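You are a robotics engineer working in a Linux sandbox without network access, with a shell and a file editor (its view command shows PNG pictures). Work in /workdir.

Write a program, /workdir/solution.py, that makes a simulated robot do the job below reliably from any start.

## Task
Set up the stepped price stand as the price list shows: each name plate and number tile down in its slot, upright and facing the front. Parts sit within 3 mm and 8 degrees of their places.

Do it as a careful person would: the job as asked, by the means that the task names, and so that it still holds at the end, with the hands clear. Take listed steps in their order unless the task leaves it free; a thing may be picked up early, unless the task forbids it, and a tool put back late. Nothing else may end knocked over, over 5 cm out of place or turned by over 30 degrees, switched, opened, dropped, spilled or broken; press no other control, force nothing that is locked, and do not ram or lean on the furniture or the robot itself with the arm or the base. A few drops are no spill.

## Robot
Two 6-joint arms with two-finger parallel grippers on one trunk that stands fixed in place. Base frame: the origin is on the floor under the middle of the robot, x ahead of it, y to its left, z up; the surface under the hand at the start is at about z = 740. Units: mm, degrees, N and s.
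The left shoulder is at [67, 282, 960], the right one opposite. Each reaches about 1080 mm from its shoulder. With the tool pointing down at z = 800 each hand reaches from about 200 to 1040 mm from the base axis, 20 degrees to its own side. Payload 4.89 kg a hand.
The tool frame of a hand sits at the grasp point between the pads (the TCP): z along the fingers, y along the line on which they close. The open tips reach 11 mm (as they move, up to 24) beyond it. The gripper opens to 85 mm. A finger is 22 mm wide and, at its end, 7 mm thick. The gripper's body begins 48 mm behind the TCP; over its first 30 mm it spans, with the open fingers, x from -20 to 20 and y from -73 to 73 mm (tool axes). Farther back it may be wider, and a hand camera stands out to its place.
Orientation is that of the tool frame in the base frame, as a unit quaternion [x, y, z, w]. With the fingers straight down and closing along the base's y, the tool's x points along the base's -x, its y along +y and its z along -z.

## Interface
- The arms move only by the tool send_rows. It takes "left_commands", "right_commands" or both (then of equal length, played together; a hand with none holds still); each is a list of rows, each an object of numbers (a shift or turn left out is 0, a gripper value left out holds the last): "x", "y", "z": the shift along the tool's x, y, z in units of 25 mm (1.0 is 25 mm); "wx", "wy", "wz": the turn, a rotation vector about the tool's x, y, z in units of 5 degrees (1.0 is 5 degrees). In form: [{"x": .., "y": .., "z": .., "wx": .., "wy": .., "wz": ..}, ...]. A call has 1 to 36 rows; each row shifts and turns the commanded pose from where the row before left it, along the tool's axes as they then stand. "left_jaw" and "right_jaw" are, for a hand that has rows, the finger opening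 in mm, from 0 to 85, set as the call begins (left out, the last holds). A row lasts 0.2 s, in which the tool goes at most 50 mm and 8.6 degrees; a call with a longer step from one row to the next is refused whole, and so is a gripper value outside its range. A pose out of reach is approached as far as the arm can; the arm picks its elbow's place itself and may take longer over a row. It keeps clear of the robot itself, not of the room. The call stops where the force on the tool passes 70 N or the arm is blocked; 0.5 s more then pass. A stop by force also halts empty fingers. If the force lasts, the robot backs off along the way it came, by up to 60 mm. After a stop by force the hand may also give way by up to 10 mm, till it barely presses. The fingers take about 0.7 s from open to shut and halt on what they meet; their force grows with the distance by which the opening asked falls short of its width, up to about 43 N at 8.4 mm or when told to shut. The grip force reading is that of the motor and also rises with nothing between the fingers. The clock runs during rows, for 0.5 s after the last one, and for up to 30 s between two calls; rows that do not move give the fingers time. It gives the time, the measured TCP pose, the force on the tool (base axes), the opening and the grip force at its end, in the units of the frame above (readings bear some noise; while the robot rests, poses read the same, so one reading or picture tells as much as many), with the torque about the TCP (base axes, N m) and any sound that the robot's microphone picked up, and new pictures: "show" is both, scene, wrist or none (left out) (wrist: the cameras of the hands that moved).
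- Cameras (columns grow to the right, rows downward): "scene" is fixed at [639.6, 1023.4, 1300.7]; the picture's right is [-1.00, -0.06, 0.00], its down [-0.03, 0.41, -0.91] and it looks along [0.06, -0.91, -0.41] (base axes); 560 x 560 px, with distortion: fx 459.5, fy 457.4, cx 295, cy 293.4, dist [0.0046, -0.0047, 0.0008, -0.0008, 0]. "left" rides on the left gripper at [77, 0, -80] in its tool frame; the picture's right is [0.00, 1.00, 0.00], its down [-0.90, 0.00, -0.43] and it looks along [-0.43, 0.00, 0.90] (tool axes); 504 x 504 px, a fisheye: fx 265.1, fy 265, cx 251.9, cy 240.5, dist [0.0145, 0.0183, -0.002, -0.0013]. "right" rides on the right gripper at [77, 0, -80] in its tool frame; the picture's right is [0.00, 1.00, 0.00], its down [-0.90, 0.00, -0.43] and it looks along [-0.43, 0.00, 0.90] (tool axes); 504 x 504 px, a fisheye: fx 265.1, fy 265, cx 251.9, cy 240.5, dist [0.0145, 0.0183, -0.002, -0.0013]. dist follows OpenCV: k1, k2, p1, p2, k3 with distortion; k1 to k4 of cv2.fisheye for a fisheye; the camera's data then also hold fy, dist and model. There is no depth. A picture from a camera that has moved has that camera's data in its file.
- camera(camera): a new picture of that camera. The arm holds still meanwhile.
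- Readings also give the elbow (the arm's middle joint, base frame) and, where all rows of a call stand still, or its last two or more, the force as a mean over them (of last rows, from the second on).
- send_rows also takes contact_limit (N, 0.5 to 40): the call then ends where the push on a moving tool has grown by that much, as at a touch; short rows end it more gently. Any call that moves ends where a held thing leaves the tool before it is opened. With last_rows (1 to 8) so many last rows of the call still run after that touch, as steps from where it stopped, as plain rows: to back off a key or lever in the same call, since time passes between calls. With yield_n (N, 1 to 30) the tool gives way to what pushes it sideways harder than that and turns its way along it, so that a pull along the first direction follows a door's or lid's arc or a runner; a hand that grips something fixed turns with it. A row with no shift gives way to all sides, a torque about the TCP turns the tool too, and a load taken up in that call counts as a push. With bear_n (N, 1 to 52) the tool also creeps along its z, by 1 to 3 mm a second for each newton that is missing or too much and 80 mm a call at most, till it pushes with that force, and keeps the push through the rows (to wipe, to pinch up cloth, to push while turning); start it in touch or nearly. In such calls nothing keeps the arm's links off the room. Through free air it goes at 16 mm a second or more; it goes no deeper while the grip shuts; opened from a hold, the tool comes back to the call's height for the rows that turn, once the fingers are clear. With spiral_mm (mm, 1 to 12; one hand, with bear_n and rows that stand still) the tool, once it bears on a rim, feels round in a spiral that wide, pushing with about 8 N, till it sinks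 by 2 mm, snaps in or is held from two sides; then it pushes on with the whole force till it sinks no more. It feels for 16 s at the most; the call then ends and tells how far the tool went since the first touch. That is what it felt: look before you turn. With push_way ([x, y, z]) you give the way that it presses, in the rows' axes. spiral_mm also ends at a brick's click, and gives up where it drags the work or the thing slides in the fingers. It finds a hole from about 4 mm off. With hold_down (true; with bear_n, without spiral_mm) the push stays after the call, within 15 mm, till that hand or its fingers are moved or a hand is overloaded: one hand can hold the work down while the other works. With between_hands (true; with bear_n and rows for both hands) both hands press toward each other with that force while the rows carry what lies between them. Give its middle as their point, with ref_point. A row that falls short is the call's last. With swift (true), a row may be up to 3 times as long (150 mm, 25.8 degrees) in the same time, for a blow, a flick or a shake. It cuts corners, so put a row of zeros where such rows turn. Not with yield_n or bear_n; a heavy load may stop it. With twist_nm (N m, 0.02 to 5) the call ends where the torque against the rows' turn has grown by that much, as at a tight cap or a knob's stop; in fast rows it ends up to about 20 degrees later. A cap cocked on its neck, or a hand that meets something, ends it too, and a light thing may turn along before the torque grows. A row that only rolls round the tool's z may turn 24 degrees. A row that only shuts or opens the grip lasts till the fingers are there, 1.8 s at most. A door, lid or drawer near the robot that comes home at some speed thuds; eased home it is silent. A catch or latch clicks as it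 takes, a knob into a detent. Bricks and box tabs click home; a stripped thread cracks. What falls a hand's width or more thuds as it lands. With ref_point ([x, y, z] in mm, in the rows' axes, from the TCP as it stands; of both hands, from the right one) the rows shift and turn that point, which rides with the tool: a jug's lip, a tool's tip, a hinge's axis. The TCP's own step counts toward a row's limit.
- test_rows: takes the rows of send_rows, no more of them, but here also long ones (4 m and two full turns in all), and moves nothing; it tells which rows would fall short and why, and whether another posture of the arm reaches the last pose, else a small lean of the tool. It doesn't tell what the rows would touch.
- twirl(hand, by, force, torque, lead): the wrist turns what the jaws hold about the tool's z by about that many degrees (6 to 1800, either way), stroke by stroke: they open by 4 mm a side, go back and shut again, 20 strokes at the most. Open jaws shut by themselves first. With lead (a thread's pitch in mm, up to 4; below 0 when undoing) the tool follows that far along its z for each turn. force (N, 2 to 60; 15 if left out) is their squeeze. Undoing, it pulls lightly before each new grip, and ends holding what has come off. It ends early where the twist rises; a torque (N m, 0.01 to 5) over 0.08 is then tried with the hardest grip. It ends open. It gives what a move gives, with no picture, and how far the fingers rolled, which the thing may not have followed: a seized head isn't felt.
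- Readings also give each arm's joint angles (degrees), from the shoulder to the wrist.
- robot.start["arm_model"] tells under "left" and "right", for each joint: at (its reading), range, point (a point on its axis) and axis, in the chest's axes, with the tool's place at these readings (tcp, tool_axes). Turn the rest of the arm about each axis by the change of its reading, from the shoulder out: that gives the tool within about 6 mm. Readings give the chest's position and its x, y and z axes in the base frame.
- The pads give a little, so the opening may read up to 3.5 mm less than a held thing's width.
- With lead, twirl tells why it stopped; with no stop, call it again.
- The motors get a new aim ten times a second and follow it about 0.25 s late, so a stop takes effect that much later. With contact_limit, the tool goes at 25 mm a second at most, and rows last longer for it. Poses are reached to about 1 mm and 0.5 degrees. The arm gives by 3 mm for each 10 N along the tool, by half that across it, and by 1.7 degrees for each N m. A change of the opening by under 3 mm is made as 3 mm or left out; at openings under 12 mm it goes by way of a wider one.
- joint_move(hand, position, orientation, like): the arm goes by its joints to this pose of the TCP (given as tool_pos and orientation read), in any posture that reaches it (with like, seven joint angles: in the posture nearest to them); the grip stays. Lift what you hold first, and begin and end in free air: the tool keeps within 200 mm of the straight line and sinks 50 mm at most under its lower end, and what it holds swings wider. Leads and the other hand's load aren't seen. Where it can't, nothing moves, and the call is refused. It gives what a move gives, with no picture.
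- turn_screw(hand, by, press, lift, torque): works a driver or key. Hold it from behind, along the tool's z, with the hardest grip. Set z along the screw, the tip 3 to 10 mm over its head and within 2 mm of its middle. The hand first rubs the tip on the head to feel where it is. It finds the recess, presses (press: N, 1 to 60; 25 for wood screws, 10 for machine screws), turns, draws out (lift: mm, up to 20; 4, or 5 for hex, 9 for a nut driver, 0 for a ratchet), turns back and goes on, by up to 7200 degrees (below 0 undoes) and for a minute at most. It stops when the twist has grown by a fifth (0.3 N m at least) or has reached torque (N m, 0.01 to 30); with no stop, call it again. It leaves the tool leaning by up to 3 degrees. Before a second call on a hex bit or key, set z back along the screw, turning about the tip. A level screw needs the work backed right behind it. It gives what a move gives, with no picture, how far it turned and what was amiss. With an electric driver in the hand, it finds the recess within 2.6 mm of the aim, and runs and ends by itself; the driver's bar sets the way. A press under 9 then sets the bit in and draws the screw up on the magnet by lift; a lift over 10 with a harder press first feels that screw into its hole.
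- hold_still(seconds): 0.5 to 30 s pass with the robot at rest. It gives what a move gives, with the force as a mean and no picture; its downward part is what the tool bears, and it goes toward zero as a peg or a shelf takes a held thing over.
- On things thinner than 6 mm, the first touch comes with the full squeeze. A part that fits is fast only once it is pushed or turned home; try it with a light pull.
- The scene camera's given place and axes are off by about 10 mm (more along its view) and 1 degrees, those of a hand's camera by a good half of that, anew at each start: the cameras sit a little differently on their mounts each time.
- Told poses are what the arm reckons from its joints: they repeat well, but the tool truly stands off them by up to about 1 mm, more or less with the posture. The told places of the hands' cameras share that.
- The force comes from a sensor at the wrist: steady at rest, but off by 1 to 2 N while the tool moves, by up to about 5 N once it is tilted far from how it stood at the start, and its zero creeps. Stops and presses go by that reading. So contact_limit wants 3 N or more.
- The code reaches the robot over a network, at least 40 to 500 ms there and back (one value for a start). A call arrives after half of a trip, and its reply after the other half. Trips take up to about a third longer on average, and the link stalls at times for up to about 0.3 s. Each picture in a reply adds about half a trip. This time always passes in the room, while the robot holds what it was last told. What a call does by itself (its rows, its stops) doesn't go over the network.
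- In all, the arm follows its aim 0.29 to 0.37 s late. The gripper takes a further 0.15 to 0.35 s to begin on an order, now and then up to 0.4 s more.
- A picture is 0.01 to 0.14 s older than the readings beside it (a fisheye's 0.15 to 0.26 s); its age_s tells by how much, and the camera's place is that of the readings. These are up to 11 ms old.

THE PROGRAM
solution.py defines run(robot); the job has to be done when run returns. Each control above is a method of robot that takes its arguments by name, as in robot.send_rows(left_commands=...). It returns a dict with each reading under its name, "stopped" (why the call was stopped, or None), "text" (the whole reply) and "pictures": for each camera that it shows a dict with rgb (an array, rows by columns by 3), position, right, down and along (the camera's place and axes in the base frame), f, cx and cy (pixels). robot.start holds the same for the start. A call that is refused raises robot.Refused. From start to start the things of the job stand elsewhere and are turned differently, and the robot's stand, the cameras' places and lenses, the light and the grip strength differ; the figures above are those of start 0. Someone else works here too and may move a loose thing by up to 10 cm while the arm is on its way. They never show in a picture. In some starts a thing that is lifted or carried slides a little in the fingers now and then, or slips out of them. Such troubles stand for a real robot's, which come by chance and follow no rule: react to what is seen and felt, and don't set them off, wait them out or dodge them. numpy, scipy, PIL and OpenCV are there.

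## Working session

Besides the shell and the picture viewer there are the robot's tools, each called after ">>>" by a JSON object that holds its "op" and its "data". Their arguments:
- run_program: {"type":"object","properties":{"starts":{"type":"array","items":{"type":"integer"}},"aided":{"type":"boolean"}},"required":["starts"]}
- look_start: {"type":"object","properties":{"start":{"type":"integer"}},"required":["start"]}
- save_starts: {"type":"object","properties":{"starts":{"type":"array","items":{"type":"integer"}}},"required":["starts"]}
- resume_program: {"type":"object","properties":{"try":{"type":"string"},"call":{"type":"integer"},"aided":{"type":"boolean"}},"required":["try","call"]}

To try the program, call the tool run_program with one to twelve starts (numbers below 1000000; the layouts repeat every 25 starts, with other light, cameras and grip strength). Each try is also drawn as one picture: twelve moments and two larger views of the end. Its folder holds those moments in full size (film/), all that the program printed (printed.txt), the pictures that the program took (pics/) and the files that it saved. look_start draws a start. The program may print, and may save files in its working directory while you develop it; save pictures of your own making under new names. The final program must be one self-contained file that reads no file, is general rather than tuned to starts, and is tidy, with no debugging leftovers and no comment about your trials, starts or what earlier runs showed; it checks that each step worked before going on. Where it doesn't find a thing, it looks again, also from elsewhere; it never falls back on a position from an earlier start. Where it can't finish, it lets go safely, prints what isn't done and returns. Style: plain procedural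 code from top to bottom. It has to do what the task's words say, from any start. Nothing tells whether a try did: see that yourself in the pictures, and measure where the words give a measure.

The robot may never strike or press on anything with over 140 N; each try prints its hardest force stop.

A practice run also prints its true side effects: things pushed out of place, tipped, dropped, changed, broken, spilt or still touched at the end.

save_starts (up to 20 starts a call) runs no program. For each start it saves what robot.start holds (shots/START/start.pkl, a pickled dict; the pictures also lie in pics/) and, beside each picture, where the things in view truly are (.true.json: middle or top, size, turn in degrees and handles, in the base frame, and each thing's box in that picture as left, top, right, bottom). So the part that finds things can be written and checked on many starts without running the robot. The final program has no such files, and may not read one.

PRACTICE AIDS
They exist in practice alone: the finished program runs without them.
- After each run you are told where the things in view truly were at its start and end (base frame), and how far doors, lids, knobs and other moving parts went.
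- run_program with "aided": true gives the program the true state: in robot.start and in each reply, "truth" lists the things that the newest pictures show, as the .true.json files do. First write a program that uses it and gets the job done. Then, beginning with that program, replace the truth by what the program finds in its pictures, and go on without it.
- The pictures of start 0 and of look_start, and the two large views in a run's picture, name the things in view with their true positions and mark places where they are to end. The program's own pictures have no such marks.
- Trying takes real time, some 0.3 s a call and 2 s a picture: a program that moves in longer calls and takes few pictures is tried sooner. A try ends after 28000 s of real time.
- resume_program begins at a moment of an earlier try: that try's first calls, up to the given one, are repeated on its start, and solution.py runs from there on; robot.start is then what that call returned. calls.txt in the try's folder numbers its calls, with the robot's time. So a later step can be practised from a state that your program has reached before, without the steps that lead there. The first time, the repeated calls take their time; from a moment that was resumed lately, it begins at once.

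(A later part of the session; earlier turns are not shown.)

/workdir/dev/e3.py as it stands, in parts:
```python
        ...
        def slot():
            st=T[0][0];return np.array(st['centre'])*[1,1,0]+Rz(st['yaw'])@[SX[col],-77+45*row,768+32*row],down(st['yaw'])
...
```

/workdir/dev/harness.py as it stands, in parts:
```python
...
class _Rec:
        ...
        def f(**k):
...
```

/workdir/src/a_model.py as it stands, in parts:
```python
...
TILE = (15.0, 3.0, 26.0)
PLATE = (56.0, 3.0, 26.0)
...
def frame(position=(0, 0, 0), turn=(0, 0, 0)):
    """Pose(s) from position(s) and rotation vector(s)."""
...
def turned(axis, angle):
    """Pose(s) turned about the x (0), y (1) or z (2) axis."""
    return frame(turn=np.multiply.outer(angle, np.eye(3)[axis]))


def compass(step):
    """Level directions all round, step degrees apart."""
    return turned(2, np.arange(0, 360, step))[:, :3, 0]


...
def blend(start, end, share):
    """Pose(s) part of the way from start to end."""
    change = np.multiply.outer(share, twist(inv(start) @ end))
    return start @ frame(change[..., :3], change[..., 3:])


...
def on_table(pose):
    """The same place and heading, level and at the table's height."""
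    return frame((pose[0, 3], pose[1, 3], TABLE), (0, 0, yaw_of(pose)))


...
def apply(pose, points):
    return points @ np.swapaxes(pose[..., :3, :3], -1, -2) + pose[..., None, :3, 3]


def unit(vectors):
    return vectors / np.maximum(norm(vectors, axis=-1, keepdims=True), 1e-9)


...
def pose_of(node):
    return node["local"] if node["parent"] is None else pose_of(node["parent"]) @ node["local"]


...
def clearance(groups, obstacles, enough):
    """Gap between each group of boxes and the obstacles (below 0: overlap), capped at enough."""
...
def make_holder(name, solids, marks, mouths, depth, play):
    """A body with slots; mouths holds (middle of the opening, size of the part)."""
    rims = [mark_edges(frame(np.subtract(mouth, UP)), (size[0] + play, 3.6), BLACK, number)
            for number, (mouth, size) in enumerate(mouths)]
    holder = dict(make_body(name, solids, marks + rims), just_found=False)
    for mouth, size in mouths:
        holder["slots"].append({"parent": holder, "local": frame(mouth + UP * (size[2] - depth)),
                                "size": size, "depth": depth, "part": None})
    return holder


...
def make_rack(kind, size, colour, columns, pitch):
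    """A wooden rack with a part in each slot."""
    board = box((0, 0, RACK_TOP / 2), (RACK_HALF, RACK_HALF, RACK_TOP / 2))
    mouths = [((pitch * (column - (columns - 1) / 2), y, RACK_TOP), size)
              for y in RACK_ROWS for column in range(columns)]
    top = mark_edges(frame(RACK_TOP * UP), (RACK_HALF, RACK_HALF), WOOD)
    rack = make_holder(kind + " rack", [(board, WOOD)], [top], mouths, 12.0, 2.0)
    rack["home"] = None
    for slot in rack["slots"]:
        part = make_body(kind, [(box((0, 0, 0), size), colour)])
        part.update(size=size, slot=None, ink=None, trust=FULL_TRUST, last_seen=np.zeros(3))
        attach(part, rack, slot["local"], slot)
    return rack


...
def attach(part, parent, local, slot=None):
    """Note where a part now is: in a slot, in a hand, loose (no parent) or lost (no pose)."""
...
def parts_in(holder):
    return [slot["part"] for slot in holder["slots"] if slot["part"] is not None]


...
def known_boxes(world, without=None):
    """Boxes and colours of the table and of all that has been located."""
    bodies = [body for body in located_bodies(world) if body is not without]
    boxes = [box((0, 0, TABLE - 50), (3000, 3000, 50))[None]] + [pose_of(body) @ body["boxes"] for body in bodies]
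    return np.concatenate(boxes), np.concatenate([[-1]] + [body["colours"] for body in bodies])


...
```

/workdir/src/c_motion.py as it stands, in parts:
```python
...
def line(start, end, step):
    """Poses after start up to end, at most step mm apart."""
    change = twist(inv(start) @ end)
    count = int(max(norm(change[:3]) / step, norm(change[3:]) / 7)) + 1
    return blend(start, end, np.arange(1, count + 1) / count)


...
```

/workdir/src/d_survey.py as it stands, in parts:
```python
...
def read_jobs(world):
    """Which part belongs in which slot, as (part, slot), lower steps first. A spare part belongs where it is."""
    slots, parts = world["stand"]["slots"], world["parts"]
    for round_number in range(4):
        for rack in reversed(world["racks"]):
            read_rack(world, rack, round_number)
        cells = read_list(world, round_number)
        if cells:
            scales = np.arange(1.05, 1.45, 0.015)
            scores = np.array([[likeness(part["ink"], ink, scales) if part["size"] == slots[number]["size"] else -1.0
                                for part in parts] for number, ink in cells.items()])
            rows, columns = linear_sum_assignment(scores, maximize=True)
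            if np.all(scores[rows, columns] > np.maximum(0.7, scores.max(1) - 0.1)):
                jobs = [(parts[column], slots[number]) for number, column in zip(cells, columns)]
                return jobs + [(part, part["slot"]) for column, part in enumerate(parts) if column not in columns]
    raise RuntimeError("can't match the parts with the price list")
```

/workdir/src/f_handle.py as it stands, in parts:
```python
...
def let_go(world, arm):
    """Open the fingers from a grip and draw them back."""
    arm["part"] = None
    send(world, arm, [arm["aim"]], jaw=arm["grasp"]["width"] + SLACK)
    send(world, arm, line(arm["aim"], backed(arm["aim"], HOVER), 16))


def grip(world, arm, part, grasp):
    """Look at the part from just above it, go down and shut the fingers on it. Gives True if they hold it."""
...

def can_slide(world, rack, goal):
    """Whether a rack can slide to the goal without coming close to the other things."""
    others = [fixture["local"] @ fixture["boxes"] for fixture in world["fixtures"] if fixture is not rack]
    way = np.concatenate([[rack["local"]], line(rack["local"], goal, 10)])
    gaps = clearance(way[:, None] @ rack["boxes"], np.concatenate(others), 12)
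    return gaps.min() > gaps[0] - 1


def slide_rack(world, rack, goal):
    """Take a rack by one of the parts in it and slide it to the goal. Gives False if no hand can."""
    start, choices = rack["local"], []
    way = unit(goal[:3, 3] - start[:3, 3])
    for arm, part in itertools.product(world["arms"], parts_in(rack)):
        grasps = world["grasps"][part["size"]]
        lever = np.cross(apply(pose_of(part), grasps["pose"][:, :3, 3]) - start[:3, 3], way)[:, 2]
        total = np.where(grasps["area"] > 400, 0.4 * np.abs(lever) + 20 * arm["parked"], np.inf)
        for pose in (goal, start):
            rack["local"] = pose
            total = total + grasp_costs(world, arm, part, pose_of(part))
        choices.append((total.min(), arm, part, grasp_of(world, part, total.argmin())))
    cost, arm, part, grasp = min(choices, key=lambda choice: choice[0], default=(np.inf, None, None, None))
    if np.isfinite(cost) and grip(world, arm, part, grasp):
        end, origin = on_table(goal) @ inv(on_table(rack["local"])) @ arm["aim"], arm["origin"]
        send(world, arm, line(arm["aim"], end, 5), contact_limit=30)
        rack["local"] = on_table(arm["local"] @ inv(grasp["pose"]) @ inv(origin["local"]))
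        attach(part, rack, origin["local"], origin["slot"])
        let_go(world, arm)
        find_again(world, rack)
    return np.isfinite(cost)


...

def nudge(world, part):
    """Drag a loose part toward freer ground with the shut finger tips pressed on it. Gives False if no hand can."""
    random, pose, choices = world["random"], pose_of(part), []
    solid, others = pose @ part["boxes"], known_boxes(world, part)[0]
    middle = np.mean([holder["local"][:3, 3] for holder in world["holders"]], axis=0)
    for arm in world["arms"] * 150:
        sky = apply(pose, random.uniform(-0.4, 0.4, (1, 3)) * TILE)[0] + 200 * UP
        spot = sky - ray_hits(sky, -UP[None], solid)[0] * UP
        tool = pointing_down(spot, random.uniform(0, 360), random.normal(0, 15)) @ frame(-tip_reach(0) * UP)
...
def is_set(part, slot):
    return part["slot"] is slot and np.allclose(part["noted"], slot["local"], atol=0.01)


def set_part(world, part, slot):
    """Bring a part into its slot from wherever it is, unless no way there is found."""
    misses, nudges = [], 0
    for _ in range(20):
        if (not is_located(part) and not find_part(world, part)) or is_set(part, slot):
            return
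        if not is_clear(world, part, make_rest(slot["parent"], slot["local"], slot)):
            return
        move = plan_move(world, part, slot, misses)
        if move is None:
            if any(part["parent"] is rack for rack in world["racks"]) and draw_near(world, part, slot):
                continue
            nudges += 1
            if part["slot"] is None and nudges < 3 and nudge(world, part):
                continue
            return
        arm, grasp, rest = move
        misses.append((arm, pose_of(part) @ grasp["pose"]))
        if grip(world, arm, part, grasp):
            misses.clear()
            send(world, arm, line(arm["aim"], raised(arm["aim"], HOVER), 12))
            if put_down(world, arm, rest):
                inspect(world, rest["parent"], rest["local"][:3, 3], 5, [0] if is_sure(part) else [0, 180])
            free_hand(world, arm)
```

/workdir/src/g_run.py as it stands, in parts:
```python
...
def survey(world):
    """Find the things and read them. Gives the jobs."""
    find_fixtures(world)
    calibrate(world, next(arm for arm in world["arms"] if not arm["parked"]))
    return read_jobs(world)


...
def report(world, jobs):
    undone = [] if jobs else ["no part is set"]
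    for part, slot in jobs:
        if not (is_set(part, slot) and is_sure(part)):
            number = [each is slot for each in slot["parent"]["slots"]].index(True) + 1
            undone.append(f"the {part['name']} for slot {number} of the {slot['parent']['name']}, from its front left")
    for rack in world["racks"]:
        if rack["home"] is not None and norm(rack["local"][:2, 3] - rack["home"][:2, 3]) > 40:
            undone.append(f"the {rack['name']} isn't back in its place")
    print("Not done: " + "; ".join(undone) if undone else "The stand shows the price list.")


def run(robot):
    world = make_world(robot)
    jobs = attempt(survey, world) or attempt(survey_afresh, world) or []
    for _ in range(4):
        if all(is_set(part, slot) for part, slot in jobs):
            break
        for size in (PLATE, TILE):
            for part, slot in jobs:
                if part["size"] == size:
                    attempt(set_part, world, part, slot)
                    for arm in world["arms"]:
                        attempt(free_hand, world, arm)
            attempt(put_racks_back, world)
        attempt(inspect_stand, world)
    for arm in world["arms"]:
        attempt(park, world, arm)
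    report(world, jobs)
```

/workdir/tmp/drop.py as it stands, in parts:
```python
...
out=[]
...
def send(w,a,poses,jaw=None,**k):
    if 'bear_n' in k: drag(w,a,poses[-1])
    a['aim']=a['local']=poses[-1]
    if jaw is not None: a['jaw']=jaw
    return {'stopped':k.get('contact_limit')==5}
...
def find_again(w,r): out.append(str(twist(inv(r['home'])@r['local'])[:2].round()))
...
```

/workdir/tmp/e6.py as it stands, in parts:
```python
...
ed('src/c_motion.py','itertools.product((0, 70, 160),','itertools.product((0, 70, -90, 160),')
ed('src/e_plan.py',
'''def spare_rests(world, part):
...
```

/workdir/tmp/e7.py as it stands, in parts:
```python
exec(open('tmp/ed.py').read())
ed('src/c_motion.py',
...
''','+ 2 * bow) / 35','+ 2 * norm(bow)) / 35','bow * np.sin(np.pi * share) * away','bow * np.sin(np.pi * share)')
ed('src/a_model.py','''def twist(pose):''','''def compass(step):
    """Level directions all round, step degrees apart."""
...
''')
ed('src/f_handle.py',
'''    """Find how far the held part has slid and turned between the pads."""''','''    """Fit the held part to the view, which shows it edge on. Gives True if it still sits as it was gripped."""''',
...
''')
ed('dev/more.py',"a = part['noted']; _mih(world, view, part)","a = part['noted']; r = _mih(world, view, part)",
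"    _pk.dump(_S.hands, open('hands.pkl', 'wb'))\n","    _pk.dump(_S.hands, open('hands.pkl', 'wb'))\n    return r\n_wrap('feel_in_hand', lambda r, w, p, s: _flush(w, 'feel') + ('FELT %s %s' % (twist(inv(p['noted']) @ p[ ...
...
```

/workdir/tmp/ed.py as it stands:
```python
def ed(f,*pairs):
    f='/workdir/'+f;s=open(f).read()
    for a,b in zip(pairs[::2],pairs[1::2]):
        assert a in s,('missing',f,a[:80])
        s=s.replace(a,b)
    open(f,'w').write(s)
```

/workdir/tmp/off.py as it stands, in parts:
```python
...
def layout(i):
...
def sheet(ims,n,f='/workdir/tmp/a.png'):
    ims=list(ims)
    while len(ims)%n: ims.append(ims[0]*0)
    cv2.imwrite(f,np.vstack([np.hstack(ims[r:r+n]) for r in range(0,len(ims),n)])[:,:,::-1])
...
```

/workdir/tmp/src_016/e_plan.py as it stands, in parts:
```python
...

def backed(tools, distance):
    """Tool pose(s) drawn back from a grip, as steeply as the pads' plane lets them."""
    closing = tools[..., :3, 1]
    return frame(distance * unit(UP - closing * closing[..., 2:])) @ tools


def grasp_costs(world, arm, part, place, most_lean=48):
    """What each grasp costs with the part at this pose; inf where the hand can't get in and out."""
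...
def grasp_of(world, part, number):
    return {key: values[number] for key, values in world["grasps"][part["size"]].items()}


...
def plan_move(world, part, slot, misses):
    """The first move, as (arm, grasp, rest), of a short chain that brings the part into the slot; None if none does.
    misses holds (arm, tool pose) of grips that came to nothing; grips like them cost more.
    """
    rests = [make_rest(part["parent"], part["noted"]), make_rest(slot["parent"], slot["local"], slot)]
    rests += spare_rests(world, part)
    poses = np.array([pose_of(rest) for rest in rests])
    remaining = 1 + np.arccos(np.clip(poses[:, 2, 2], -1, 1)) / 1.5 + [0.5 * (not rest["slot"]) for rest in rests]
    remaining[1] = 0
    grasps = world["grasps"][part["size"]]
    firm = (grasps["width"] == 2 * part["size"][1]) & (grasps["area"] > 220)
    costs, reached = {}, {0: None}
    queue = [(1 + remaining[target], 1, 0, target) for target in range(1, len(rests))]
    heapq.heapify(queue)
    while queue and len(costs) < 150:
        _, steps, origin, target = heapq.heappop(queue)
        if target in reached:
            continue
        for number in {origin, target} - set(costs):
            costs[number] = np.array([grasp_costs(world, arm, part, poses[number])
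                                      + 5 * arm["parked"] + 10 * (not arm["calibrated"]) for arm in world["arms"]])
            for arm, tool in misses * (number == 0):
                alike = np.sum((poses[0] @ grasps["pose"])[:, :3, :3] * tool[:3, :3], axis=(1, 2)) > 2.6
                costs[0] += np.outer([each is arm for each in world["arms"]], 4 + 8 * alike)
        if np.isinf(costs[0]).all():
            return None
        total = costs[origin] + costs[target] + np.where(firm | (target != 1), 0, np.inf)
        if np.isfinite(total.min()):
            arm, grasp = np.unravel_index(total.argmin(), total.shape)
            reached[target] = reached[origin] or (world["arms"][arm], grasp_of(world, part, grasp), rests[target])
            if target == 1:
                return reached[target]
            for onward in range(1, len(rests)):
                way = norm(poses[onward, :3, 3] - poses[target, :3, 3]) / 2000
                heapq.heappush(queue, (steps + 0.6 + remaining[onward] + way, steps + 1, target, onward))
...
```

```bash
cd /workdir && cat tmp/drop.py && python3 - <<'E'
exec(open('tmp/ed.py').read())
s=open('src/f_handle.py').read()
a=s.index('def can_slide(');b=s.index('def nudge(')
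new='''def can_slide(world, holder, goal):
    """Whether a holder can slide to the goal without coming close to the other things."""
    others = [fixture["local"] @ fixture["boxes"] for fixture in world["fixtures"] if fixture is not holder]
    way = np.concatenate([[holder["local"]], line(holder["local"], goal, 10)])
    gaps = clearance(way[:, None] @ holder["boxes"], np.concatenate(others), 12)
    return gaps.min() > gaps[0] - 1


def slide_holder(world, holder, goal):
    """Take a holder by one of the parts in it and slide it to the goal. Gives False if no hand can."""
    start, choices = holder["local"], []
    way = unit(goal[:3, 3] - start[:3, 3])
    for arm, part in itertools.product(world["arms"], parts_in(holder)):
        grasps = world["grasps"][part["size"]]
        lever = np.cross(apply(pose_of(part), grasps["pose"][:, :3, 3]) - start[:3, 3], way)[:, 2]
        total = np.where(grasps["area"] > 400, 0.4 * np.abs(lever) + 20 * arm["parked"], np.inf)
        for pose in (goal, start):
            holder["local"] = pose
            total = total + grasp_costs(world, arm, part, pose_of(part))
        choices.append((total.min(), arm, part, grasp_of(world, part, total.argmin())))
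    cost, arm, part, grasp = min(choices, key=lambda choice: choice[0], default=(np.inf, None, None, None))
    if np.isinf(cost) or not can_slide(world, holder, goal):
        return False
    if grip(world, arm, part, grasp):
        start, origin = on_table(holder["local"]), arm["origin"]
        holder["home"] = home_of(holder)
        send(world, arm, line(arm["aim"], on_table(goal) @ inv(start) @ arm["aim"], 5), contact_limit=30)
        holder["local"] = on_table(arm["local"] @ inv(grasp["pose"]) @ inv(origin["local"]))
        attach(part, holder, origin["local"], origin["slot"])
        let_go(world, arm)
        find_again(world, holder)
    return True


def home_of(holder):
    """Where a holder stood before it was first drawn near."""
    return on_table(holder["local"]) if holder["home"] is None else holder["home"]


def way_home(holder):
    return norm(holder["local"][:2, 3] - home_of(holder)[:2, 3])


def possible_slides(world, part, node):
    """Slides, as (holder, goal), that bring a part or its slot within reach; the handiest come first."""
    holder, choices = node["parent"], []
    if holder is None:
        return []
    start, axes = holder["local"], on_table(world["racks"][0]["local"])[:3, :3]
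    to_front, to_robot = -axes[:, 1], -axes[:, 0] * np.sign(axes[:, 0] @ start[:3, 3])
    for aside, forward in itertools.product((-20, 0, 20, 40), (20, 40, 60, 80, 100)):
        goal = frame(aside * to_robot + forward * to_front) @ home_of(holder)
        if (goal - start)[:3, 3] @ to_front > 12 and can_slide(world, holder, goal):
            holder["local"] = goal
            costs = [grasp_costs(world, arm, part, pose_of(node)).min() for arm in world["arms"]]
            holder["local"] = start
            if np.isfinite(costs).any():
                choices.append((np.minimum(costs, 80).sum() + 0.25 * np.hypot(aside, forward), goal))
    return [(holder, goal) for _, goal in sorted(choices, key=lambda choice: choice[0])[::3]]


def draw_near(world, part, slot):
    """Slide the part's rack, the stand or both toward the robot, if the part can then be brought to the slot."""
    first = possible_slides(world, part, part)
    second = possible_slides(world, part, slot) if slot["parent"] is not part["parent"] else []
    for slides in [*zip(first), *zip(second), *zip(first, second)]:
        starts = [(holder, holder["local"]) for holder, _ in slides]
        for holder, pose in slides:
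            holder["local"] = pose
        helps = plan_move(world, part, slot, []) is not None
        for holder, pose in starts:
            holder["local"] = pose
        if helps and all(slide_holder(world, holder, goal) for holder, goal in slides):
            return True
    return False


def put_holders_back(world):
    """Return each holder that was drawn near, as far as a hand reaches."""
    for share, holder in itertools.product((1.0, 1.0, 0.9, 0.8, 0.65), reversed(world["holders"])):
        if way_home(holder) > 15:
            slide_holder(world, holder, blend(on_table(holder["local"]), holder["home"], share))


'''
open('src/f_handle.py','w').write(s[:a]+new+s[b:])
ed('src/f_handle.py','if any(part["parent"] is rack for rack in world["racks"]) and draw_near(world, part, slot):','if draw_near(world, part, slot):')
ed('src/a_model.py','    rack["home"] = None\n','','just_found=False)','just_found=False, home=None)')
ed('src/g_run.py','''    for rack in world["racks"]:
        if rack["home"] is not None and norm(rack["local"][:2, 3] - rack["home"][:2, 3]) > 40:
            undone.append(f"the {rack['name']} isn't back in its place")
''','''    undone += [f"the {holder['name']} isn't back in its place" for holder in world["holders"] if way_home(holder) > 40]
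''','put_racks_back','put_holders_back')
ed('src/e_plan.py','''        if np.isinf(costs[0]).all():''','''        if np.isinf(costs[0]).all() or np.isinf(costs[1]).all():''')
ed('dev/more.py','slide_rack','slide_holder')
ed('dev/inject_slide.py','slide_rack','slide_holder')
E
grep -n slide_rack tmp/*.py | cut -c1-100; ./build.sh
```

```text
# offline: drop parts in my own mujoco model of the table, then see whether the planner finds a way back
exec(open('tmp/off.py').read())
import mujoco
def q4(P): return ' '.join(map(str,Rotation.from_matrix(P[:3,:3]).as_quat()[[3,0,1,2]]))
def geom(P,h): return f'<geom type="box" pos="{" ".join(map(str,P[:3,3]/1e3))}" quat="{q4(P)}" size="{" ".join(str(x/1e3) for x in h)}"/>'
def carve(H):
    g=[]
    for b,c in zip(H['boxes'],H['colours']):
        h=norm(b[:3,:3],axis=0);lo,hi=b[:3,3]-h,b[:3,3]+h
        S=[s for s in H['slots'] if lo[1]<s['local'][1,3]<hi[1]] if c!=WHITE else []
        def add(l,u): g.append(geom(H['local']@frame(np.add(l,u)/2),np.subtract(u,l)/2))
        if not S: add(lo,hi);continue
        z=hi[2]-S[0]['depth'];add(lo,(*hi[:2],z));y=lo[1];play=2 if c==WOOD else .7
        for yy in sorted({s['local'][1,3] for s in S}):
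            add((lo[0],y,z),(hi[0],yy-3.65,hi[2]));y=yy+3.65;x=lo[0]
            for s in S:
                if s['local'][1,3]==yy: add((x,yy-3.65,z),(s['local'][0,3]-s['size'][0]-play,y,hi[2]));x=s['local'][0,3]+s['size'][0]+play
            add((x,yy-3.65,z),(hi[0],y,hi[2]))
        add((lo[0],y,z),hi)
    return g
def scene(w,extra=''):
    g=['<geom type="plane" pos="0 0 0.74" size="3 3 1"/>']+sum([carve(H) for H in w['holders']],[])
    b=w['list']['boxes'][0];h=norm(b[:3,:3],axis=0);g.append(geom(w['list']['local']@(b/[*h,1]),h))
    for p in w['parts']:
        P=pose_of(p);g.append(f'<body pos="{" ".join(map(str,P[:3,3]/1e3))}" quat="{q4(P)}"><freejoint/>{geom(np.eye(4),p["size"])}</body>')
    m=mujoco.MjModel.from_xml_string('<mujoco><option timestep="0.001" cone="elliptic"/><default><geom friction="0.6" solref="0.005 0.8"/></default><worldbody>'+''.join(g)+extra+'</worldbody></mujoco>')
    return m,mujoco.MjData(m)
def readback(w,d):
    moved=[]
    for i,p in enumerate(w['parts']):
        q=d.qpos[7*i:7*i+7];P=frame(q[:3]*1e3,Rotation.from_quat(q[[4,5,6,3]]).as_rotvec(degrees=True))
        if norm(P[:3,3]-pose_of(p)[:3,3])>4: moved.append((p,P));attach(p,None,None)
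    for p,P in moved: attach(p,None,P);settle(w,p)
    return [p for p,_ in moved]
def fall(w,p,v,rng):
    m,d=scene(w);i=[q is p for q in w['parts']].index(True)
    d.qvel[6*i:6*i+6]=np.r_[v/1e3+rng.normal(size=3)*.012,rng.normal(size=3)*.8]
    mujoco.mj_step(m,d,1300);return readback(w,d)
out=[]
def grip(w,a,p,g):
    a['calibrated']=True;a['grasp']=g;a['jaw']=g['width']+SLACK
    T=pose_of(p)@g['pose']
    if not travel(w,a,backed(T,HOVER)): out.append('NOROUTE1');return False
    send(w,a,line(a['aim'],T,20),jaw=g['width']);a.update(part=p,origin=make_rest(p['parent'],p['noted'],p['slot']));attach(p,a,inv(g['pose']))
    out.append('%s%s%d/%d'%(p['label'][:2],'.' if a['side']>0 else 'R',round(lean(T)),g['width']));return True
def put_down(w,a,r):
    p=a['part']
    if p is None: return False
    T=pose_of(r)@inv(p['local'])
    if p is w.get('victim'):
        w['victim']=None;R=np.concatenate([[a['aim']],find_route(w,a,lifted_to(a,raised(T,HOVER),TABLE+230))])
        k=rng.integers(1,len(R)) if rng.random()>NEAR else rng.integers(1,7)
        attach(p,None,blend(R[k-1],R[k],rng.random())@p['local']);a['part']=None;a['aim']=R[k]
        mv=fall(w,p,(R[k]-R[k-1])[:3,3]*5,rng);P=pose_of(p)
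        out.append('[DROP %s on %s%s z%d tilt%d +%d]'%(p['label'],p['parent'] and p['parent']['name'],' slot'*(p['slot'] is not None),P[2,3],np.degrees(np.arccos(min(1,abs(P[2,1])))),len(mv)-1));return False
    if not travel(w,a,raised(T,HOVER)): out.append('NOROUTE2')
    send(w,a,line(a['aim'],T,20));attach(p,r['parent'],r['local'],r['slot']);let_go(w,a);return True
def send(w,a,poses,jaw=None,**k):
    if 'bear_n' in k: drag(w,a,poses[-1])
    a['aim']=a['local']=poses[-1]
    if jaw is not None: a['jaw']=jaw
    return {'stopped':k.get('contact_limit')==5}
def take_view(w,a): return 1
def holders_in_place(*a): return True
def calibrate(w,a): a['calibrated']=True
def inspect(w,h,c,r,b):
    try: look_at(w,apply(h['local'],c)+np.array([(x,y,0) for x in (-42,42) for y in (-42,42)]),h['local'][:3,:3]@(0,-125,140))
    except RuntimeError: out.append('NOLOOK')
def give_up_for_lost(p): pass
def drag(w,a,end):
    T=raised(a['aim'],15);g=''.join(geom(b/[*norm(b[:3,:3],axis=0),1],norm(b[:3,:3],axis=0)).replace('<geom','<geom friction="1.1" mass="0.02"') for b in frame(-T[:3,3])@T@hand_boxes(0))
    m,d=scene(w,f'<body gravcomp="1" pos="{" ".join(map(str,T[:3,3]/1e3))}">'+''.join(f'<joint type="slide" axis="{x}" damping="100"/>' for x in ('1 0 0','0 1 0','0 0 1'))+g+'</body>')
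    s=(end-a['aim'])[:2,3]/1e3;F=0
    for k in range(4500):
        f=6000*(s*np.clip((k-600)/2000,0,1)-d.qpos[-3:-1]);F=max(F,norm(f));d.qfrc_applied[-3:]=*f,(-6 if k<2700 else 6);mujoco.mj_step(m,d)
    out.append('NUDGE%s F%d '%((s*1e3).round(),F)+str([(p['label'],int(pose_of(p)[2,3]),int(np.degrees(np.arccos(min(1,abs(pose_of(p)[2,1])))))) for p in readback(w,d)]))
def find_again(w,r): out.append(str(twist(inv(r['home'])@r['local'])[:2].round()))
NEAR=float(sys.argv[2])
if len(sys.argv)>3: exec(open(sys.argv[3]).read())
for i in eval(sys.argv[1]):
    rng=np.random.default_rng(i);w,jobs=layout(i);t=time.time();n=rng.integers(19) if i<1000 else rng.integers(4)
    for p,s in jobs[:n]: attach(p,s['parent'],s['local'],s)
    w['victim']=jobs[n][0];out.clear();set_part(w,*jobs[n])
    if not is_set(*jobs[n]) or any(p['slot'] is None for p in w['parts']):
        out.append('LATER')
        for _ in range(2):
            for p,s in jobs: set_part(w,p,s)
        if not all(is_set(*j) for j in jobs): out.append('FAIL '+str([(p['label'],twist(p['local']).round()) for p,s in jobs if not is_set(p,s)][:2]));pickle.dump(({k:v for k,v in w.items() if k not in('robot','grasps')},jobs),open(f'tmp/fail{i}.pkl','wb'))
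    print(i,' '.join(x for x in out[:60] if not x.endswith('0/6')),round(time.time()-t),flush=True)
tmp/e6.py:37:    return np.isfinite(cost) and slide_rack(world, rack, goal)
tmp/e6.py:42:        if helps and slide_rack(world, rack, goal):
tmp/inject_all.py:24:    if grasp['width'] != 6 or sys._getframe(1).f_code.co_name == 'slide_rack' o
1839 solution.py
```

```bash
cd /workdir && python3 - <<'E'
exec(open('tmp/ed.py').read())
ed('src/f_handle.py','''    return norm(holder["local"][:2, 3] - home_of(holder)[:2, 3])
''','''    return 0.0 if holder["home"] is None else norm(holder["local"][:2, 3] - holder["home"][:2, 3])
''')
E
cat > tmp/moved.py <<'E'
exec(open('tmp/drop.py').read().split('NEAR=float')[0])
def find_again(w,r): out.append(r['name'][:5].upper()+str((r['local']-r['home'])[:2,3].round()))
def inspect_stand(w): out.append('|')
def survey(w): return JOBS
_p=print
def print(*a): out.append(' '.join(map(str,a)).replace('The stand shows the price list.','OK'))
_mw=make_world
for i in eval(sys.argv[1]):
    make_world=_mw;rng=np.random.default_rng(i);w,JOBS=layout(i);t=time.time();H=w['stand'] if len(sys.argv)<3 else w['racks'][int(sys.argv[2])];P=H['local']
    for _ in range(3000):
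        a=rng.normal(0,50+_/10);d=rng.uniform(60,100) if _<2000 else 40;G=frame(d*turned(2,a)[:3,0])@P@turned(2,rng.uniform(-8,8))
        if clearance((G@H['boxes'])[None],np.concatenate([f['local']@f['boxes'] for f in w['fixtures'] if f is not H]),5)>=3: break
    H['local']=G;out.clear();make_world=lambda r:w;run(None)
    _p(i,i%25,(G-P)[:2,3].round(),' '.join(x for x in out if not re.search(r'[.R](0|15|30)/6$',x)),round(time.time()-t),flush=True)
E
sed -i '1i import re' tmp/moved.py
export OMP_NUM_THREADS=1 OPENBLAS_NUM_THREADS=1
(timeout 560 python3 tmp/moved.py "[0,2,3,5,7,8,9,10,1,4,6,17]" > tmp/m1.txt 2>&1 &) ; timeout 560 python3 tmp/moved.py "[11,12,13,14,15,16,20,22,18,19,21,23,24]" > tmp/m2.txt 2>&1; sleep 5; cat tmp/m1.txt tmp/m2.txt | cut -c1-300
```

```text
0 0 [ 76. -57.] MA.45/6 | OK 19
2 2 [71. 12.] PLATE[-56.  58.] MAR45/6 QUR45/6 | Not done: the plate rack isn't back in its place 41
3 3 [-14.  68.] PLATE[-77.  64.] PLATE[ 0. -0.] | OK 39
5 5 [ 55. -29.] PLATE[-42.  43.] QU.45/6 | Not done: the plate rack isn't back in its place 29
7 7 [ 51. -51.] PLATE[-42.  16.] PLATE[0. 0.] STAND[-43. -13.] STAND[0. 0.] | OK 65
8 8 [67. -7.] PLATE[-30.  56.] QUR45/6 PLATE[-3.  6.] | OK 35
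9 9 [ 55. -46.] PLATE[-42.  16.] PLATE[-0. -0.] | OK 25
10 10 [ 39. -56.] PLATE[-98.  44.] PLATE[0. 0.] | OK 33
1 1 [-94.  18.] | OK 12
4 4 [71. 46.] | OK 13
6 6 [ 86. -10.] | OK 11
17 17 [-82.   9.] | OK 12
11 11 [-52.  70.] PLATE[-33.  54.] PLATE[0. 0.] | OK 34
12 12 [ 55. -34.] PLATE[-71.  14.] QU.45/6 PLATE[ 0. -0.] | OK 28
13 13 [ 60. -19.] PLATE[-42.  42.] STAND[-57.  28.] PLATE[ 0. -0.] | Not done: the stand isn't back in its place 65
14 14 [-71. -47.] MA.45/6 | OK 22
15 15 [ 66. -15.] PLATE[-59.  55.] PLATE[ 0. -0.] | OK 33
16 16 [-43.  65.] PLATE[-28.  57.] PLATE[-10.  20.] | OK 33
20 20 [ 53. -34.] PLATE[-31.  55.] PLATE[ 0. -0.] | OK 24
22 22 [ 23. -64.] PLATE[-42.  15.] PLATE[-0.  0.] | OK 36
18 18 [86. 42.] | OK 12
19 19 [ 92. -31.] STAND[-42.  16.] STAND[-0.  0.] | OK 28
21 21 [69. 51.] | OK 11
23 23 [76. 40.] | OK 11
24 24 [ 81. -13.] | OK 11
```

```bash
cd /workdir && python3 - <<'E'
exec(open('tmp/ed.py').read())
ed('src/f_handle.py','''    way = np.concatenate([[holder["local"]], line(holder["local"], goal, 10)])
    gaps = clearance(way[:, None] @ holder["boxes"], np.concatenate(others), 12)
    return gaps.min() > gaps[0] - 1
''','''    way = np.concatenate([[home_of(holder), holder["local"]], line(holder["local"], goal, 10)])
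    gaps = clearance(way[:, None] @ holder["boxes"], np.concatenate(others), 12)
    return gaps.min() > gaps[:2].min() - 1
''','''def home_of(holder):
    """Where a holder stood before it was first drawn near."""
    return on_table(holder["local"]) if holder["home"] is None else holder["home"]


def way_home(holder):
    return 0.0 if holder["home"] is None else norm(holder["local"][:2, 3] - holder["home"][:2, 3])


''','','''def can_slide(world, holder, goal):
    """Whether a holder can slide to the goal without coming close to the other things."""
''','''def home_of(holder):
    """Where a holder stood before it was first drawn near."""
    return on_table(holder["local"]) if holder["home"] is None else holder["home"]


def way_home(holder):
    return 0.0 if holder["home"] is None else norm(holder["local"][:2, 3] - holder["home"][:2, 3])


def can_slide(world, holder, goal):
    """Whether a holder can slide to the goal without closing in on the other things."""
''','''            costs = [grasp_costs(world, arm, part, pose_of(node)).min() for arm in world["arms"]]
            holder["local"] = start
            if np.isfinite(costs).any():
                choices.append((np.minimum(costs, 80).sum() + 0.25 * np.hypot(aside, forward), goal))
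    return [(holder, goal) for _, goal in sorted(choices, key=lambda choice: choice[0])[::3]]
''','''            choices.append((grasp_costs(world, arm, part, pose_of(node)).min() + np.hypot(aside, forward) / 4, goal))
            holder["local"] = start
    return [(holder, goal) for cost, goal in sorted(choices, key=lambda choice: choice[0])[::3] if np.isfinite(cost)]
''','''    start, axes = holder["local"], on_table(world["racks"][0]["local"])[:3, :3]
''','''    arm = min(world["arms"], key=lambda each: norm(each["base"] - pose_of(part)[:3, 3]))
    start, axes = holder["local"], on_table(world["racks"][0]["local"])[:3, :3]
''','that bring a part or its slot within reach; the handiest come first.',"that bring a part or its slot within the nearest arm's reach, best first.")
E
export OMP_NUM_THREADS=1 OPENBLAS_NUM_THREADS=1
nohup python3 tmp/moved.py "[2,5,13,3,10]+[i+k for k in (25,50,75) for i in (0,2,3,5,7,8,9,10,4)]" > tmp/m1.txt 2>&1 &
nohup python3 tmp/moved.py "[i+k for k in (25,50,75) for i in (11,12,13,14,15,16,20,22,18,19,23)]" > tmp/m2.txt 2>&1; wait; cat tmp/m1.txt tmp/m2.txt | cut -c1-300
```

```text
Still running in the background as job /tmp/bash_jobs.1000/deaa58d94a2d (pid 7400).
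```

```bash
cd /workdir; pgrep -fc moved.py; cat tmp/m1.txt tmp/m2.txt | cut -c1-260
```

```text
2
2 2 [71. 12.] PLATE[-56.  58.] MAR45/6 QUR45/6 PLATE[-0.  0.] | OK 32
5 5 [ 55. -29.] PLATE[-42.  43.] QU.45/6 PLATE[0. 0.] | OK 23
13 13 [ 60. -19.] PLATE[-42.  42.] STAND[-57.  28.] PLATE[ 0. -0.] STAND[0. 0.] | OK 42
3 3 [-14.  68.] PLATE[-77.  64.] PLATE[ 0. -0.] | OK 36
10 10 [ 39. -56.] PLATE[-98.  44.] PLATE[0. 0.] | OK 29
25 0 [ 64. -62.] MA.45/6 | OK 19
27 2 [ 67. -11.] PLATE[-56.  58.] MAR45/6 QUR45/6 PLATE[-0.  0.] | OK 30
28 3 [98. -1.] PLATE[-77.  64.] PLATE[ 0. -0.] | | | | Not done: the plate for slot 16 of the stand, from its front left 1054
30 5 [ 44. -47.] PLATE[-42.  15.] QU.45/6 PLATE[-0. -0.] | OK 22
32 7 [ 43. -58.] PLATE[-14.  15.] PLATE[-70.  17.] PLATE[ 0. -0.] STAND[-43. -13.] STAND[ 0. -0.] | OK 55
33 8 [70.  1.] PLATE[-44.  41.] PLATE[-0. -0.] | OK 26
34 9 [95. -3.] CO.45/6 PLATE[-27.  29.] PLATE[0. 0.] | OK 18
35 10 [ 43. -66.] PLATE[-98.  44.] PLATE[0. 0.] | OK 27
36 11 [-25.  68.] PLATE[-33.  54.] PLATE[-0.  0.] | OK 33
37 12 [ 60. -38.] PLATE[-71.  14.] QU.45/6 PLATE[ 0. -0.] | OK 25
38 13 [ 63. -15.] PLATE[-42.  42.] STAND[-57.  28.] PLATE[-0. -0.] QU.45/6 STAND[-6.  3.] 6.45/6 | OK 64
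39 14 [ 60. -57.] PLATE[-14.  15.] PLATE[-0. -0.] | | | | Not done: the tile for slot 20 of the stand, from its front left 1299
40 15 [ 66. -12.] PLATE[-59.  83.] MAR45/6 QUR45/6 PLATE[0. 0.] | OK 28
41 16 [-46.  53.] PLATE[-42.  42.] PLATE[0. 0.] | OK 24
45 20 [ 32. -52.] PLATE[-43.  12.] PLATE[-0. -0.] | OK 23
```

```bash
cd /workdir && kill -- -$(cat /tmp/bash_jobs.1000/deaa58d94a2d/pid); python3 - <<'E'
exec(open('tmp/ed.py').read())
s=open('src/f_handle.py').read()
a=s.index('def possible_slides(');b=s.index('def draw_near(')
new='''def possible_slides(world, part, node):
    """Slides, as (holder, goal), that bring a part or its slot within the nearest arm's reach, best first."""
    holder, choices = node["parent"], []
    if holder is None:
        return []
    arm, start = min(world["arms"], key=lambda each: norm(each["base"] - pose_of(part)[:3, 3])), holder["local"]
    inward = unit((arm["base"] - start[:3, 3]) * (1, 1, 0))
    for way, length in itertools.product(compass(15), (20, 40, 60, 80, 100)):
        goal = home_of(holder) @ frame(length * way)
        if (goal - start)[:3, 3] @ inward > max(9, length / 4) and can_slide(world, holder, goal):
            holder["local"] = goal
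            choices.append((grasp_costs(world, arm, part, pose_of(node)).min() + length / 4, goal))
            holder["local"] = start
    choices.sort(key=lambda choice: choice[0])
    return [(holder, goal) for cost, goal in choices[:20:4] if np.isfinite(cost)]


'''
open('src/f_handle.py','w').write(s[:a]+new+s[b:])
ed('tmp/moved.py',"def inspect_stand(w): out.append('|')","""def inspect_stand(w):
    out.append('|')
    if out.count('|')>1: globals()['set_part']=lambda *a:0
_sp=set_part
_ps=possible_slides
def possible_slides(w,p,n):
    r=_ps(w,p,n);out.append('ps%d'%len(r));return r
_sh=slide_holder
def slide_holder(w,h,g):
    r=_sh(w,h,g)
    if not r: out.append('noslide')
    return r""","make_world=_mw;","make_world=_mw;set_part=_sp;")
E
export OMP_NUM_THREADS=1 OPENBLAS_NUM_THREADS=1
timeout 550 python3 tmp/moved.py "[28]" > tmp/m1.txt 2>&1 &
timeout 550 python3 tmp/moved.py "[39]" > tmp/m2.txt 2>&1; wait; cat tmp/m1.txt tmp/m2.txt | cut -c1-400
```

```text
28 3 [98. -1.] ps3 ps0 PLATE[-83.  56.] ps0 ps0 PLATE[ 0. -0.] | ps5 ps0 | | | Not done: the plate for slot 16 of the stand, from its front left 461
```

```bash
cd /workdir && cat > tmp/t37.py <<'E'
exec(open('tmp/off.py').read())
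ims=[]
for i in (28,39):
    rng=np.random.default_rng(i);w,JOBS=layout(i);H=w['stand'];P=H['local']
    for _ in range(3000):
        a=rng.normal(0,50+_/10);d=rng.uniform(60,100) if _<2000 else 40;G=frame(d*turned(2,a)[:3,0])@P@turned(2,rng.uniform(-8,8))
        if clearance((G@H['boxes'])[None],np.concatenate([f['local']@f['boxes'] for f in w['fixtures'] if f is not H]),5)>=3: break
    H['local']=G;im=np.full((700,700,3),255,'u1')
    def px(p): return np.int32(np.c_[350-p[:,1]*.55,690-p[:,0]*.55])
    for b in known_boxes(w)[0][1:]: cv2.polylines(im,[cv2.convexHull(px(apply(b,np.array(list(itertools.product((-1,1),repeat=3))))))],True,(0,0,0))
    for a in w['arms']: cv2.circle(im,tuple(map(int,px(a['base'][None])[0])),5,(255,0,0),-1)
    part,slot=JOBS[3] if i==28 else JOBS[-1];cv2.circle(im,tuple(map(int,px(pose_of(slot)[None,:3,3])[0])),5,(0,0,255),-1)
    ims.append(im);start=G
    for arm in w['arms']:
      print(i,arm['name'])
      for L in (20,40,60,80,100):
        row=''
        for ang in range(90,271,15):
            goal=frame(L*turned(2,ang)[:3,0])@start;ok=can_slide(w,H,goal);H['local']=goal;c=grasp_costs(w,arm,part,pose_of(slot)).min();H['local']=start
            row+=' %4.0f%s'%(c,' ' if ok else 'x')
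        print(L,row)
sheet(ims,2)
E
python3 tmp/t37.py
```

```text
28 left
20   infx  infx  infx  infx  inf   infx  infx  infx  infx  infx  infx  infx  infx
40   infx  infx  infx  infx  inf   infx  infx  infx  infx  infx  infx  infx  infx
60   infx  infx  infx  infx  infx  infx  infx  infx  infx  infx  infx  infx  infx
80   infx  infx  infx  infx  infx  infx  infx  infx  infx  infx  infx  infx  infx
100   infx  infx   32x   24x   21x   31x  infx  infx  infx  infx  infx  infx  infx
28 right
20    20x   20x   19x   19x   18    18x   18x   18x   20x   22x   26x  infx  infx
40    20x   20x   19x   18x   18    16x   16x   14x   14x   16x   23x  infx  infx
60    21x   20x   19x   18x   16x   13x   13x   12x   12x   13x   13x   16x  infx
80    36x   20x   18x   18x   13x   11x   11x   10x   10x   11x   12x   13x  infx
100    31x   20x   18x   16x   12x   10x   10x   10x   10x   10x   11x   13x   27x
39 left
20    29    29    29    20    20    20    20    29    29    29    29    29    29 
40    29x   20    18    17    17    17    17    18    20    29    29    29    30 
60    20x   17x   17    17    17    17    17    17x   17x   20x   29x   29x   33 
80    18x   17x   17    17    12    12    17x   17x   17x   17x   29x   29x  infx
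100    17x   17x   12    11    11    11    11x   17x   17x   17x   29x   30x  infx
39 right
20    39    35    34    33    33    34    35    39    47   inf   inf   inf   inf 
40    49x   33    31    31    31    31    31    31    35   inf   inf   inf   inf 
60   infx   33x   31    31    31    31    25    25x   25x   25x   35x  infx  inf 
80    48x   34x   31    31    31    24    24x   25x   25x   25x   25x   35x  infx
100    43x   43x   31    31    25    24    24x   18x   18x   18x   25x   25x  infx
```

View /workdir/tmp/a.png

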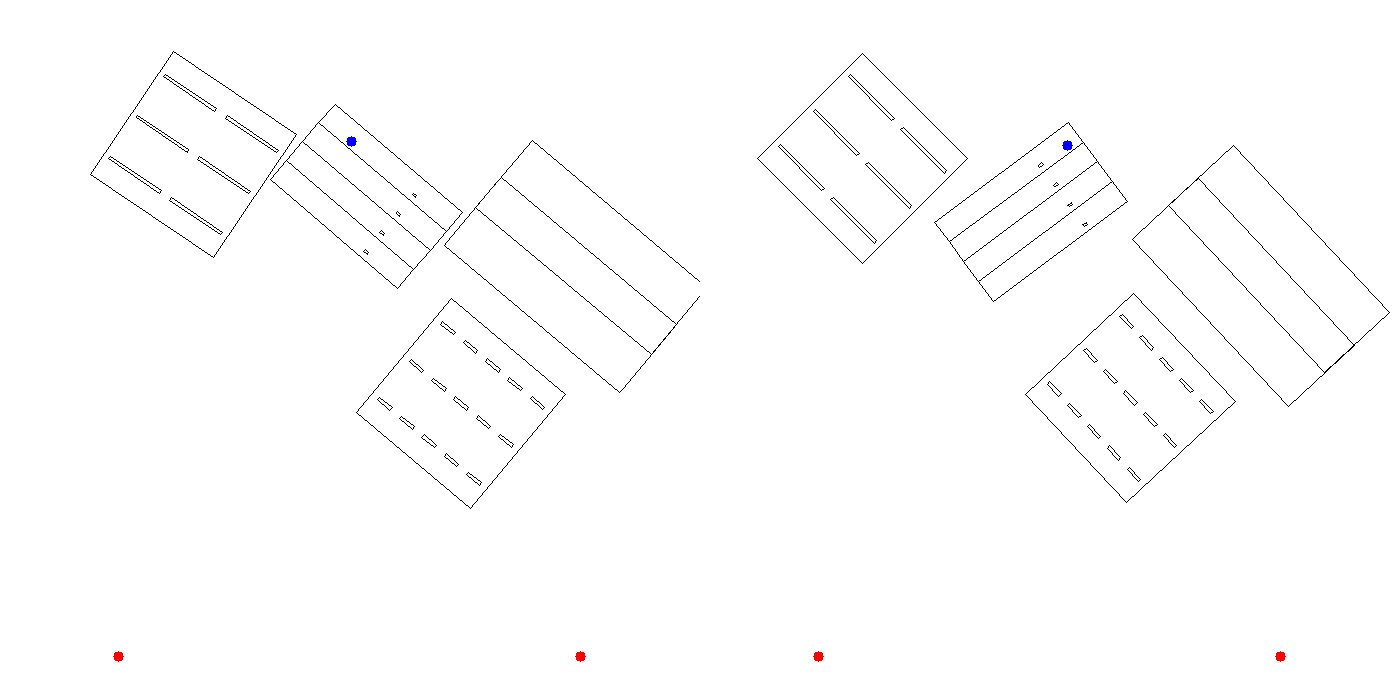

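```bash
cd /workdir && python3 - <<'E'
exec(open('tmp/ed.py').read())
ed('src/f_handle.py','''def can_slide(world, holder, goal):
    """Whether a holder can slide to the goal without closing in on the other things."""
''','''def slide_cost(world, holder, goal):
    """The more, the nearer a holder comes to the other things on its way to the goal; inf if it would hit one."""
''','''    return gaps.min() > gaps[:2].min() - 1
''','''    return 3 * (12 - gaps.min()) if gaps.min() > min(2, gaps[:2].min() - 1) else np.inf
''','''    if np.isinf(cost) or not can_slide(world, holder, goal):
''','''    if np.isinf(cost + slide_cost(world, holder, goal)):
''','''        if (goal - start)[:3, 3] @ inward > max(9, length / 4) and can_slide(world, holder, goal):
            holder["local"] = goal
            choices.append((grasp_costs(world, arm, part, pose_of(node)).min() + length / 4, goal))
''','''        if (goal - start)[:3, 3] @ inward > max(9, length / 4):
            costs = slide_cost(world, holder, goal) + length / 4 + 40 * ~is_firm(world["grasps"][part["size"]], part)
            holder["local"] = goal
            choices.append((np.min(costs + grasp_costs(world, arm, part, pose_of(node))), goal))
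''')
ed('src/e_plan.py','''    firm = (grasps["width"] == 2 * part["size"][1]) & (grasps["area"] > 220)
''','','np.where(firm | (target != 1)','np.where(is_firm(grasps, part) | (target != 1)','''def backed(tools, distance):''','''def is_firm(grasps, part):
    """Which grasps hold the part well enough to push it into the stand."""
    return (grasps["width"] == 2 * part["size"][1]) & (grasps["area"] > 220)


def backed(tools, distance):''','''        if np.isinf(costs[0]).all() or np.isinf(costs[1]).all():
            return None
        total = costs[origin] + costs[target] + np.where(is_firm(grasps, part) | (target != 1), 0, np.inf)
''','''        costs[1][:, ~is_firm(grasps, part)] = np.inf
        if np.isinf(costs[0]).all() or np.isinf(costs[1]).all():
            return None
        total = costs[origin] + costs[target]
''')
E
export OMP_NUM_THREADS=1 OPENBLAS_NUM_THREADS=1
timeout 1700 python3 tmp/moved.py "[28]+[i+k for k in (50,75,100) for i in (0,2,3,5,7,8,9,10,4)]" > tmp/m1.txt 2>&1 &
timeout 1700 python3 tmp/moved.py "[39]+[i+k for k in (50,75,100) for i in (11,12,13,14,15,16,20,22,18,19,23)]" > tmp/m2.txt 2>&1; wait; cat tmp/m1.txt tmp/m2.txt | cut -c1-300
```

```text
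Still running in the background as job /tmp/bash_jobs.1000/ddfe9aeb4664 (pid 7782).
```

```bash
cd /workdir; pgrep -fc moved.py; cat tmp/m1.txt tmp/m2.txt | wc -l; cat tmp/m1.txt tmp/m2.txt | grep -E "STAND|Not|Error|NO|noslide" | cut -c1-230
```

```text
4
54
28 3 [98. -1.] ps3 ps1 PLATE[-83.  56.] ps0 ps0 PLATE[ 0. -0.] | ps5 ps0 | | | Not done: the plate for slot 16 of the stand, from its front left 62
57 7 [ 45. -77.] ps5 ps5 PLATE[-20.   3.] ps5 ps5 PLATE[-79.  14.] PLATE[-0. -0.] ps5 ps4 STAND[-27.  30.] ps5 ps5 STAND[-36. -18.] STAND[0. 0.] | OK 110
82 7 [ 50. -57.] ps5 ps5 PLATE[-20.   3.] ps5 ps5 PLATE[-79.  14.] PLATE[-0. -0.] ps5 ps5 STAND[-32.  25.] STAND[-0.  0.] | OK 79
107 7 [ 86. -49.] ps5 ps5 PLATE[-31.  26.] PLATE[0. 0.] ps5 ps5 STAND[-20.   2.] ps5 ps5 STAND[-23. -33.] ps5 ps4 STAND[-55. -25.] ps5 ps1 STAND[-99. -17.] STAND[ 0. -0.] | OK 147
39 14 [ 60. -57.] ps5 ps5 PLATE[-14.  14.] PLATE[-0. -0.] ps5 ps0 | ps5 ps0 | | | Not done: the tile for slot 20 of the stand, from its front left 71
64 14 [ 54. -65.] MA.45/6 ps5 ps0 | ps5 ps0 | | | Not done: the tile for slot 20 of the stand, from its front left 53
69 19 [ 51. -60.] ps5 ps5 STAND[-40.  -1.] STAND[0. 0.] | OK 29
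88 13 [ 60. -32.] ps5 ps2 PLATE[-49.  35.] ps1 ps2 STAND[-50.  33.] noslide PLATE[-0. -0.] noslide noslide noslide noslide STAND[0. 0.] | OK 53
89 14 [ 82. -39.] MA.45/6 ps5 ps3 STAND[-100.  -10.] STAND[-0.  0.] | OK 47
114 14 [ 48. -44.] ps5 ps5 PLATE[-14.  14.] PLATE[-0. -0.] ps5 ps1 STAND[-96. -27.] STAND[0. 0.] | OK 66
```

```bash
cd /workdir && kill -- -$(cat /tmp/bash_jobs.1000/ddfe9aeb4664/pid); python3 - <<'E'
exec(open('tmp/ed.py').read())
ed('src/g_run.py','''    """Find the things and read them. Gives the jobs."""
''','''    """Find the things and read them. Gives the jobs, lower and farther slots first, which leaves the hand room."""
''','''    return read_jobs(world)
''','''    return sorted(read_jobs(world), key=lambda job: (job[1]["local"][2, 3], -norm(pose_of(job[1])[:2, 3])))
''','''        for size in (PLATE, TILE):
            for part, slot in jobs:
                if part["size"] == size:
''','''        for size in (PLATE, PLATE, TILE):   # plates get a second chance before tiles stand in the hand's way
            for part, slot in jobs:
                if part["size"] == size and not is_set(part, slot):
''')
ed('src/d_survey.py',', as (part, slot), lower steps first. A spare',', as (part, slot). A spare')
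ed('tmp/moved.py','def survey(w): return JOBS','def survey(w): return sorted(JOBS, key=lambda job: (job[1]["local"][2, 3], -norm(pose_of(job[1])[:2, 3])))')
E
export OMP_NUM_THREADS=1 OPENBLAS_NUM_THREADS=1
timeout 570 python3 tmp/moved.py "[28,57,107,82,128,132,134,127]" > tmp/m1.txt 2>&1 &
timeout 570 python3 tmp/moved.py "[39,64,89,114,139,136,135,138,140,141]" > tmp/m2.txt 2>&1; wait; cat tmp/m1.txt tmp/m2.txt | cut -c1-230
```

```text
28 3 [98. -1.] ps3 ps1 PLATE[-83.  56.] ps0 ps0 PLATE[ 0. -0.] ps5 ps0 | ps5 ps0 ps5 ps0 | | | Not done: the plate for slot 16 of the stand, from its front left 202
57 7 [ 45. -77.] ps5 ps5 PLATE[-20.   3.] ps5 ps5 PLATE[-79.  14.] PLATE[-0. -0.] ps5 ps5 STAND[-27.  30.] STAND[0. 0.] | OK 152
107 7 [ 86. -49.] ps5 ps5 PLATE[-31.  26.] PLATE[0. 0.] ps5 ps5 STAND[-23. -33.] ps5 ps4 STAND[-62. -51.] STAND[-0.  0.] | OK 100
82 7 [ 50. -57.] ps5 ps5 PLATE[-20.   3.] ps5 ps5 PLATE[-79.  14.] PLATE[-0. -0.] 0R45/6 | OK 52
128 3 [56. 30.] ps3 ps3 PLATE[-83.  56.] PLATE[ 0. -0.] | OK 40

110 10 [70. -2.] ps2 ps5 PLATE[-75.  66.] PLATE[-0. -0.] | OK 86
104 4 [77. 41.] | OK 25
39 14 [ 60. -57.] ps5 ps5 PLATE[-14.  14.] PLATE[-0. -0.] 0.45/6 | OK 77
64 14 [ 54. -65.] MA.45/6 0.45/6 | OK 41
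89 14 [ 82. -39.] MA.45/6 0.45/6 0.45/6 9.45/6 | OK 38
114 14 [ 48. -44.] ps5 ps5 PLATE[-14.  14.] PLATE[-0. -0.] 0.45/6 | OK 47
139 14 [ 60. -57.] MA.45/6 0.45/6 9.45/6 | OK 20
136 11 [-49.  38.] ps5 ps5 PLATE[-37.  14.] PLATE[-0.  0.] | OK 48
135 10 [ 71. -37.] ps3 ps5 PLATE[-72.  35.] MA.45/6 PLATE[-0.  0.] | OK 38
138 13 [ 63. -22.] ps3 ps5 PLATE[-38.  47.] QU.45/6 PLATE[-0. -0.] 6.45/6 | OK 30
140 15 [-47.  70.] ps3 ps5 PLATE[-58.  56.] PLATE[ 0. -0.] | OK 49
141 16 [-80.  53.] ps5 ps5 PLATE[-34.  21.] PLATE[0. 0.] | OK 37

118 18 [63. -2.] | OK 26
119 19 [ 67. -59.] ps5 ps5 STAND[-19.   4.] ps5 ps5 STAND[-35.  19.] STAND[0. 0.] | OK 82
123 23 [ 40. -47.] | OK 20
```

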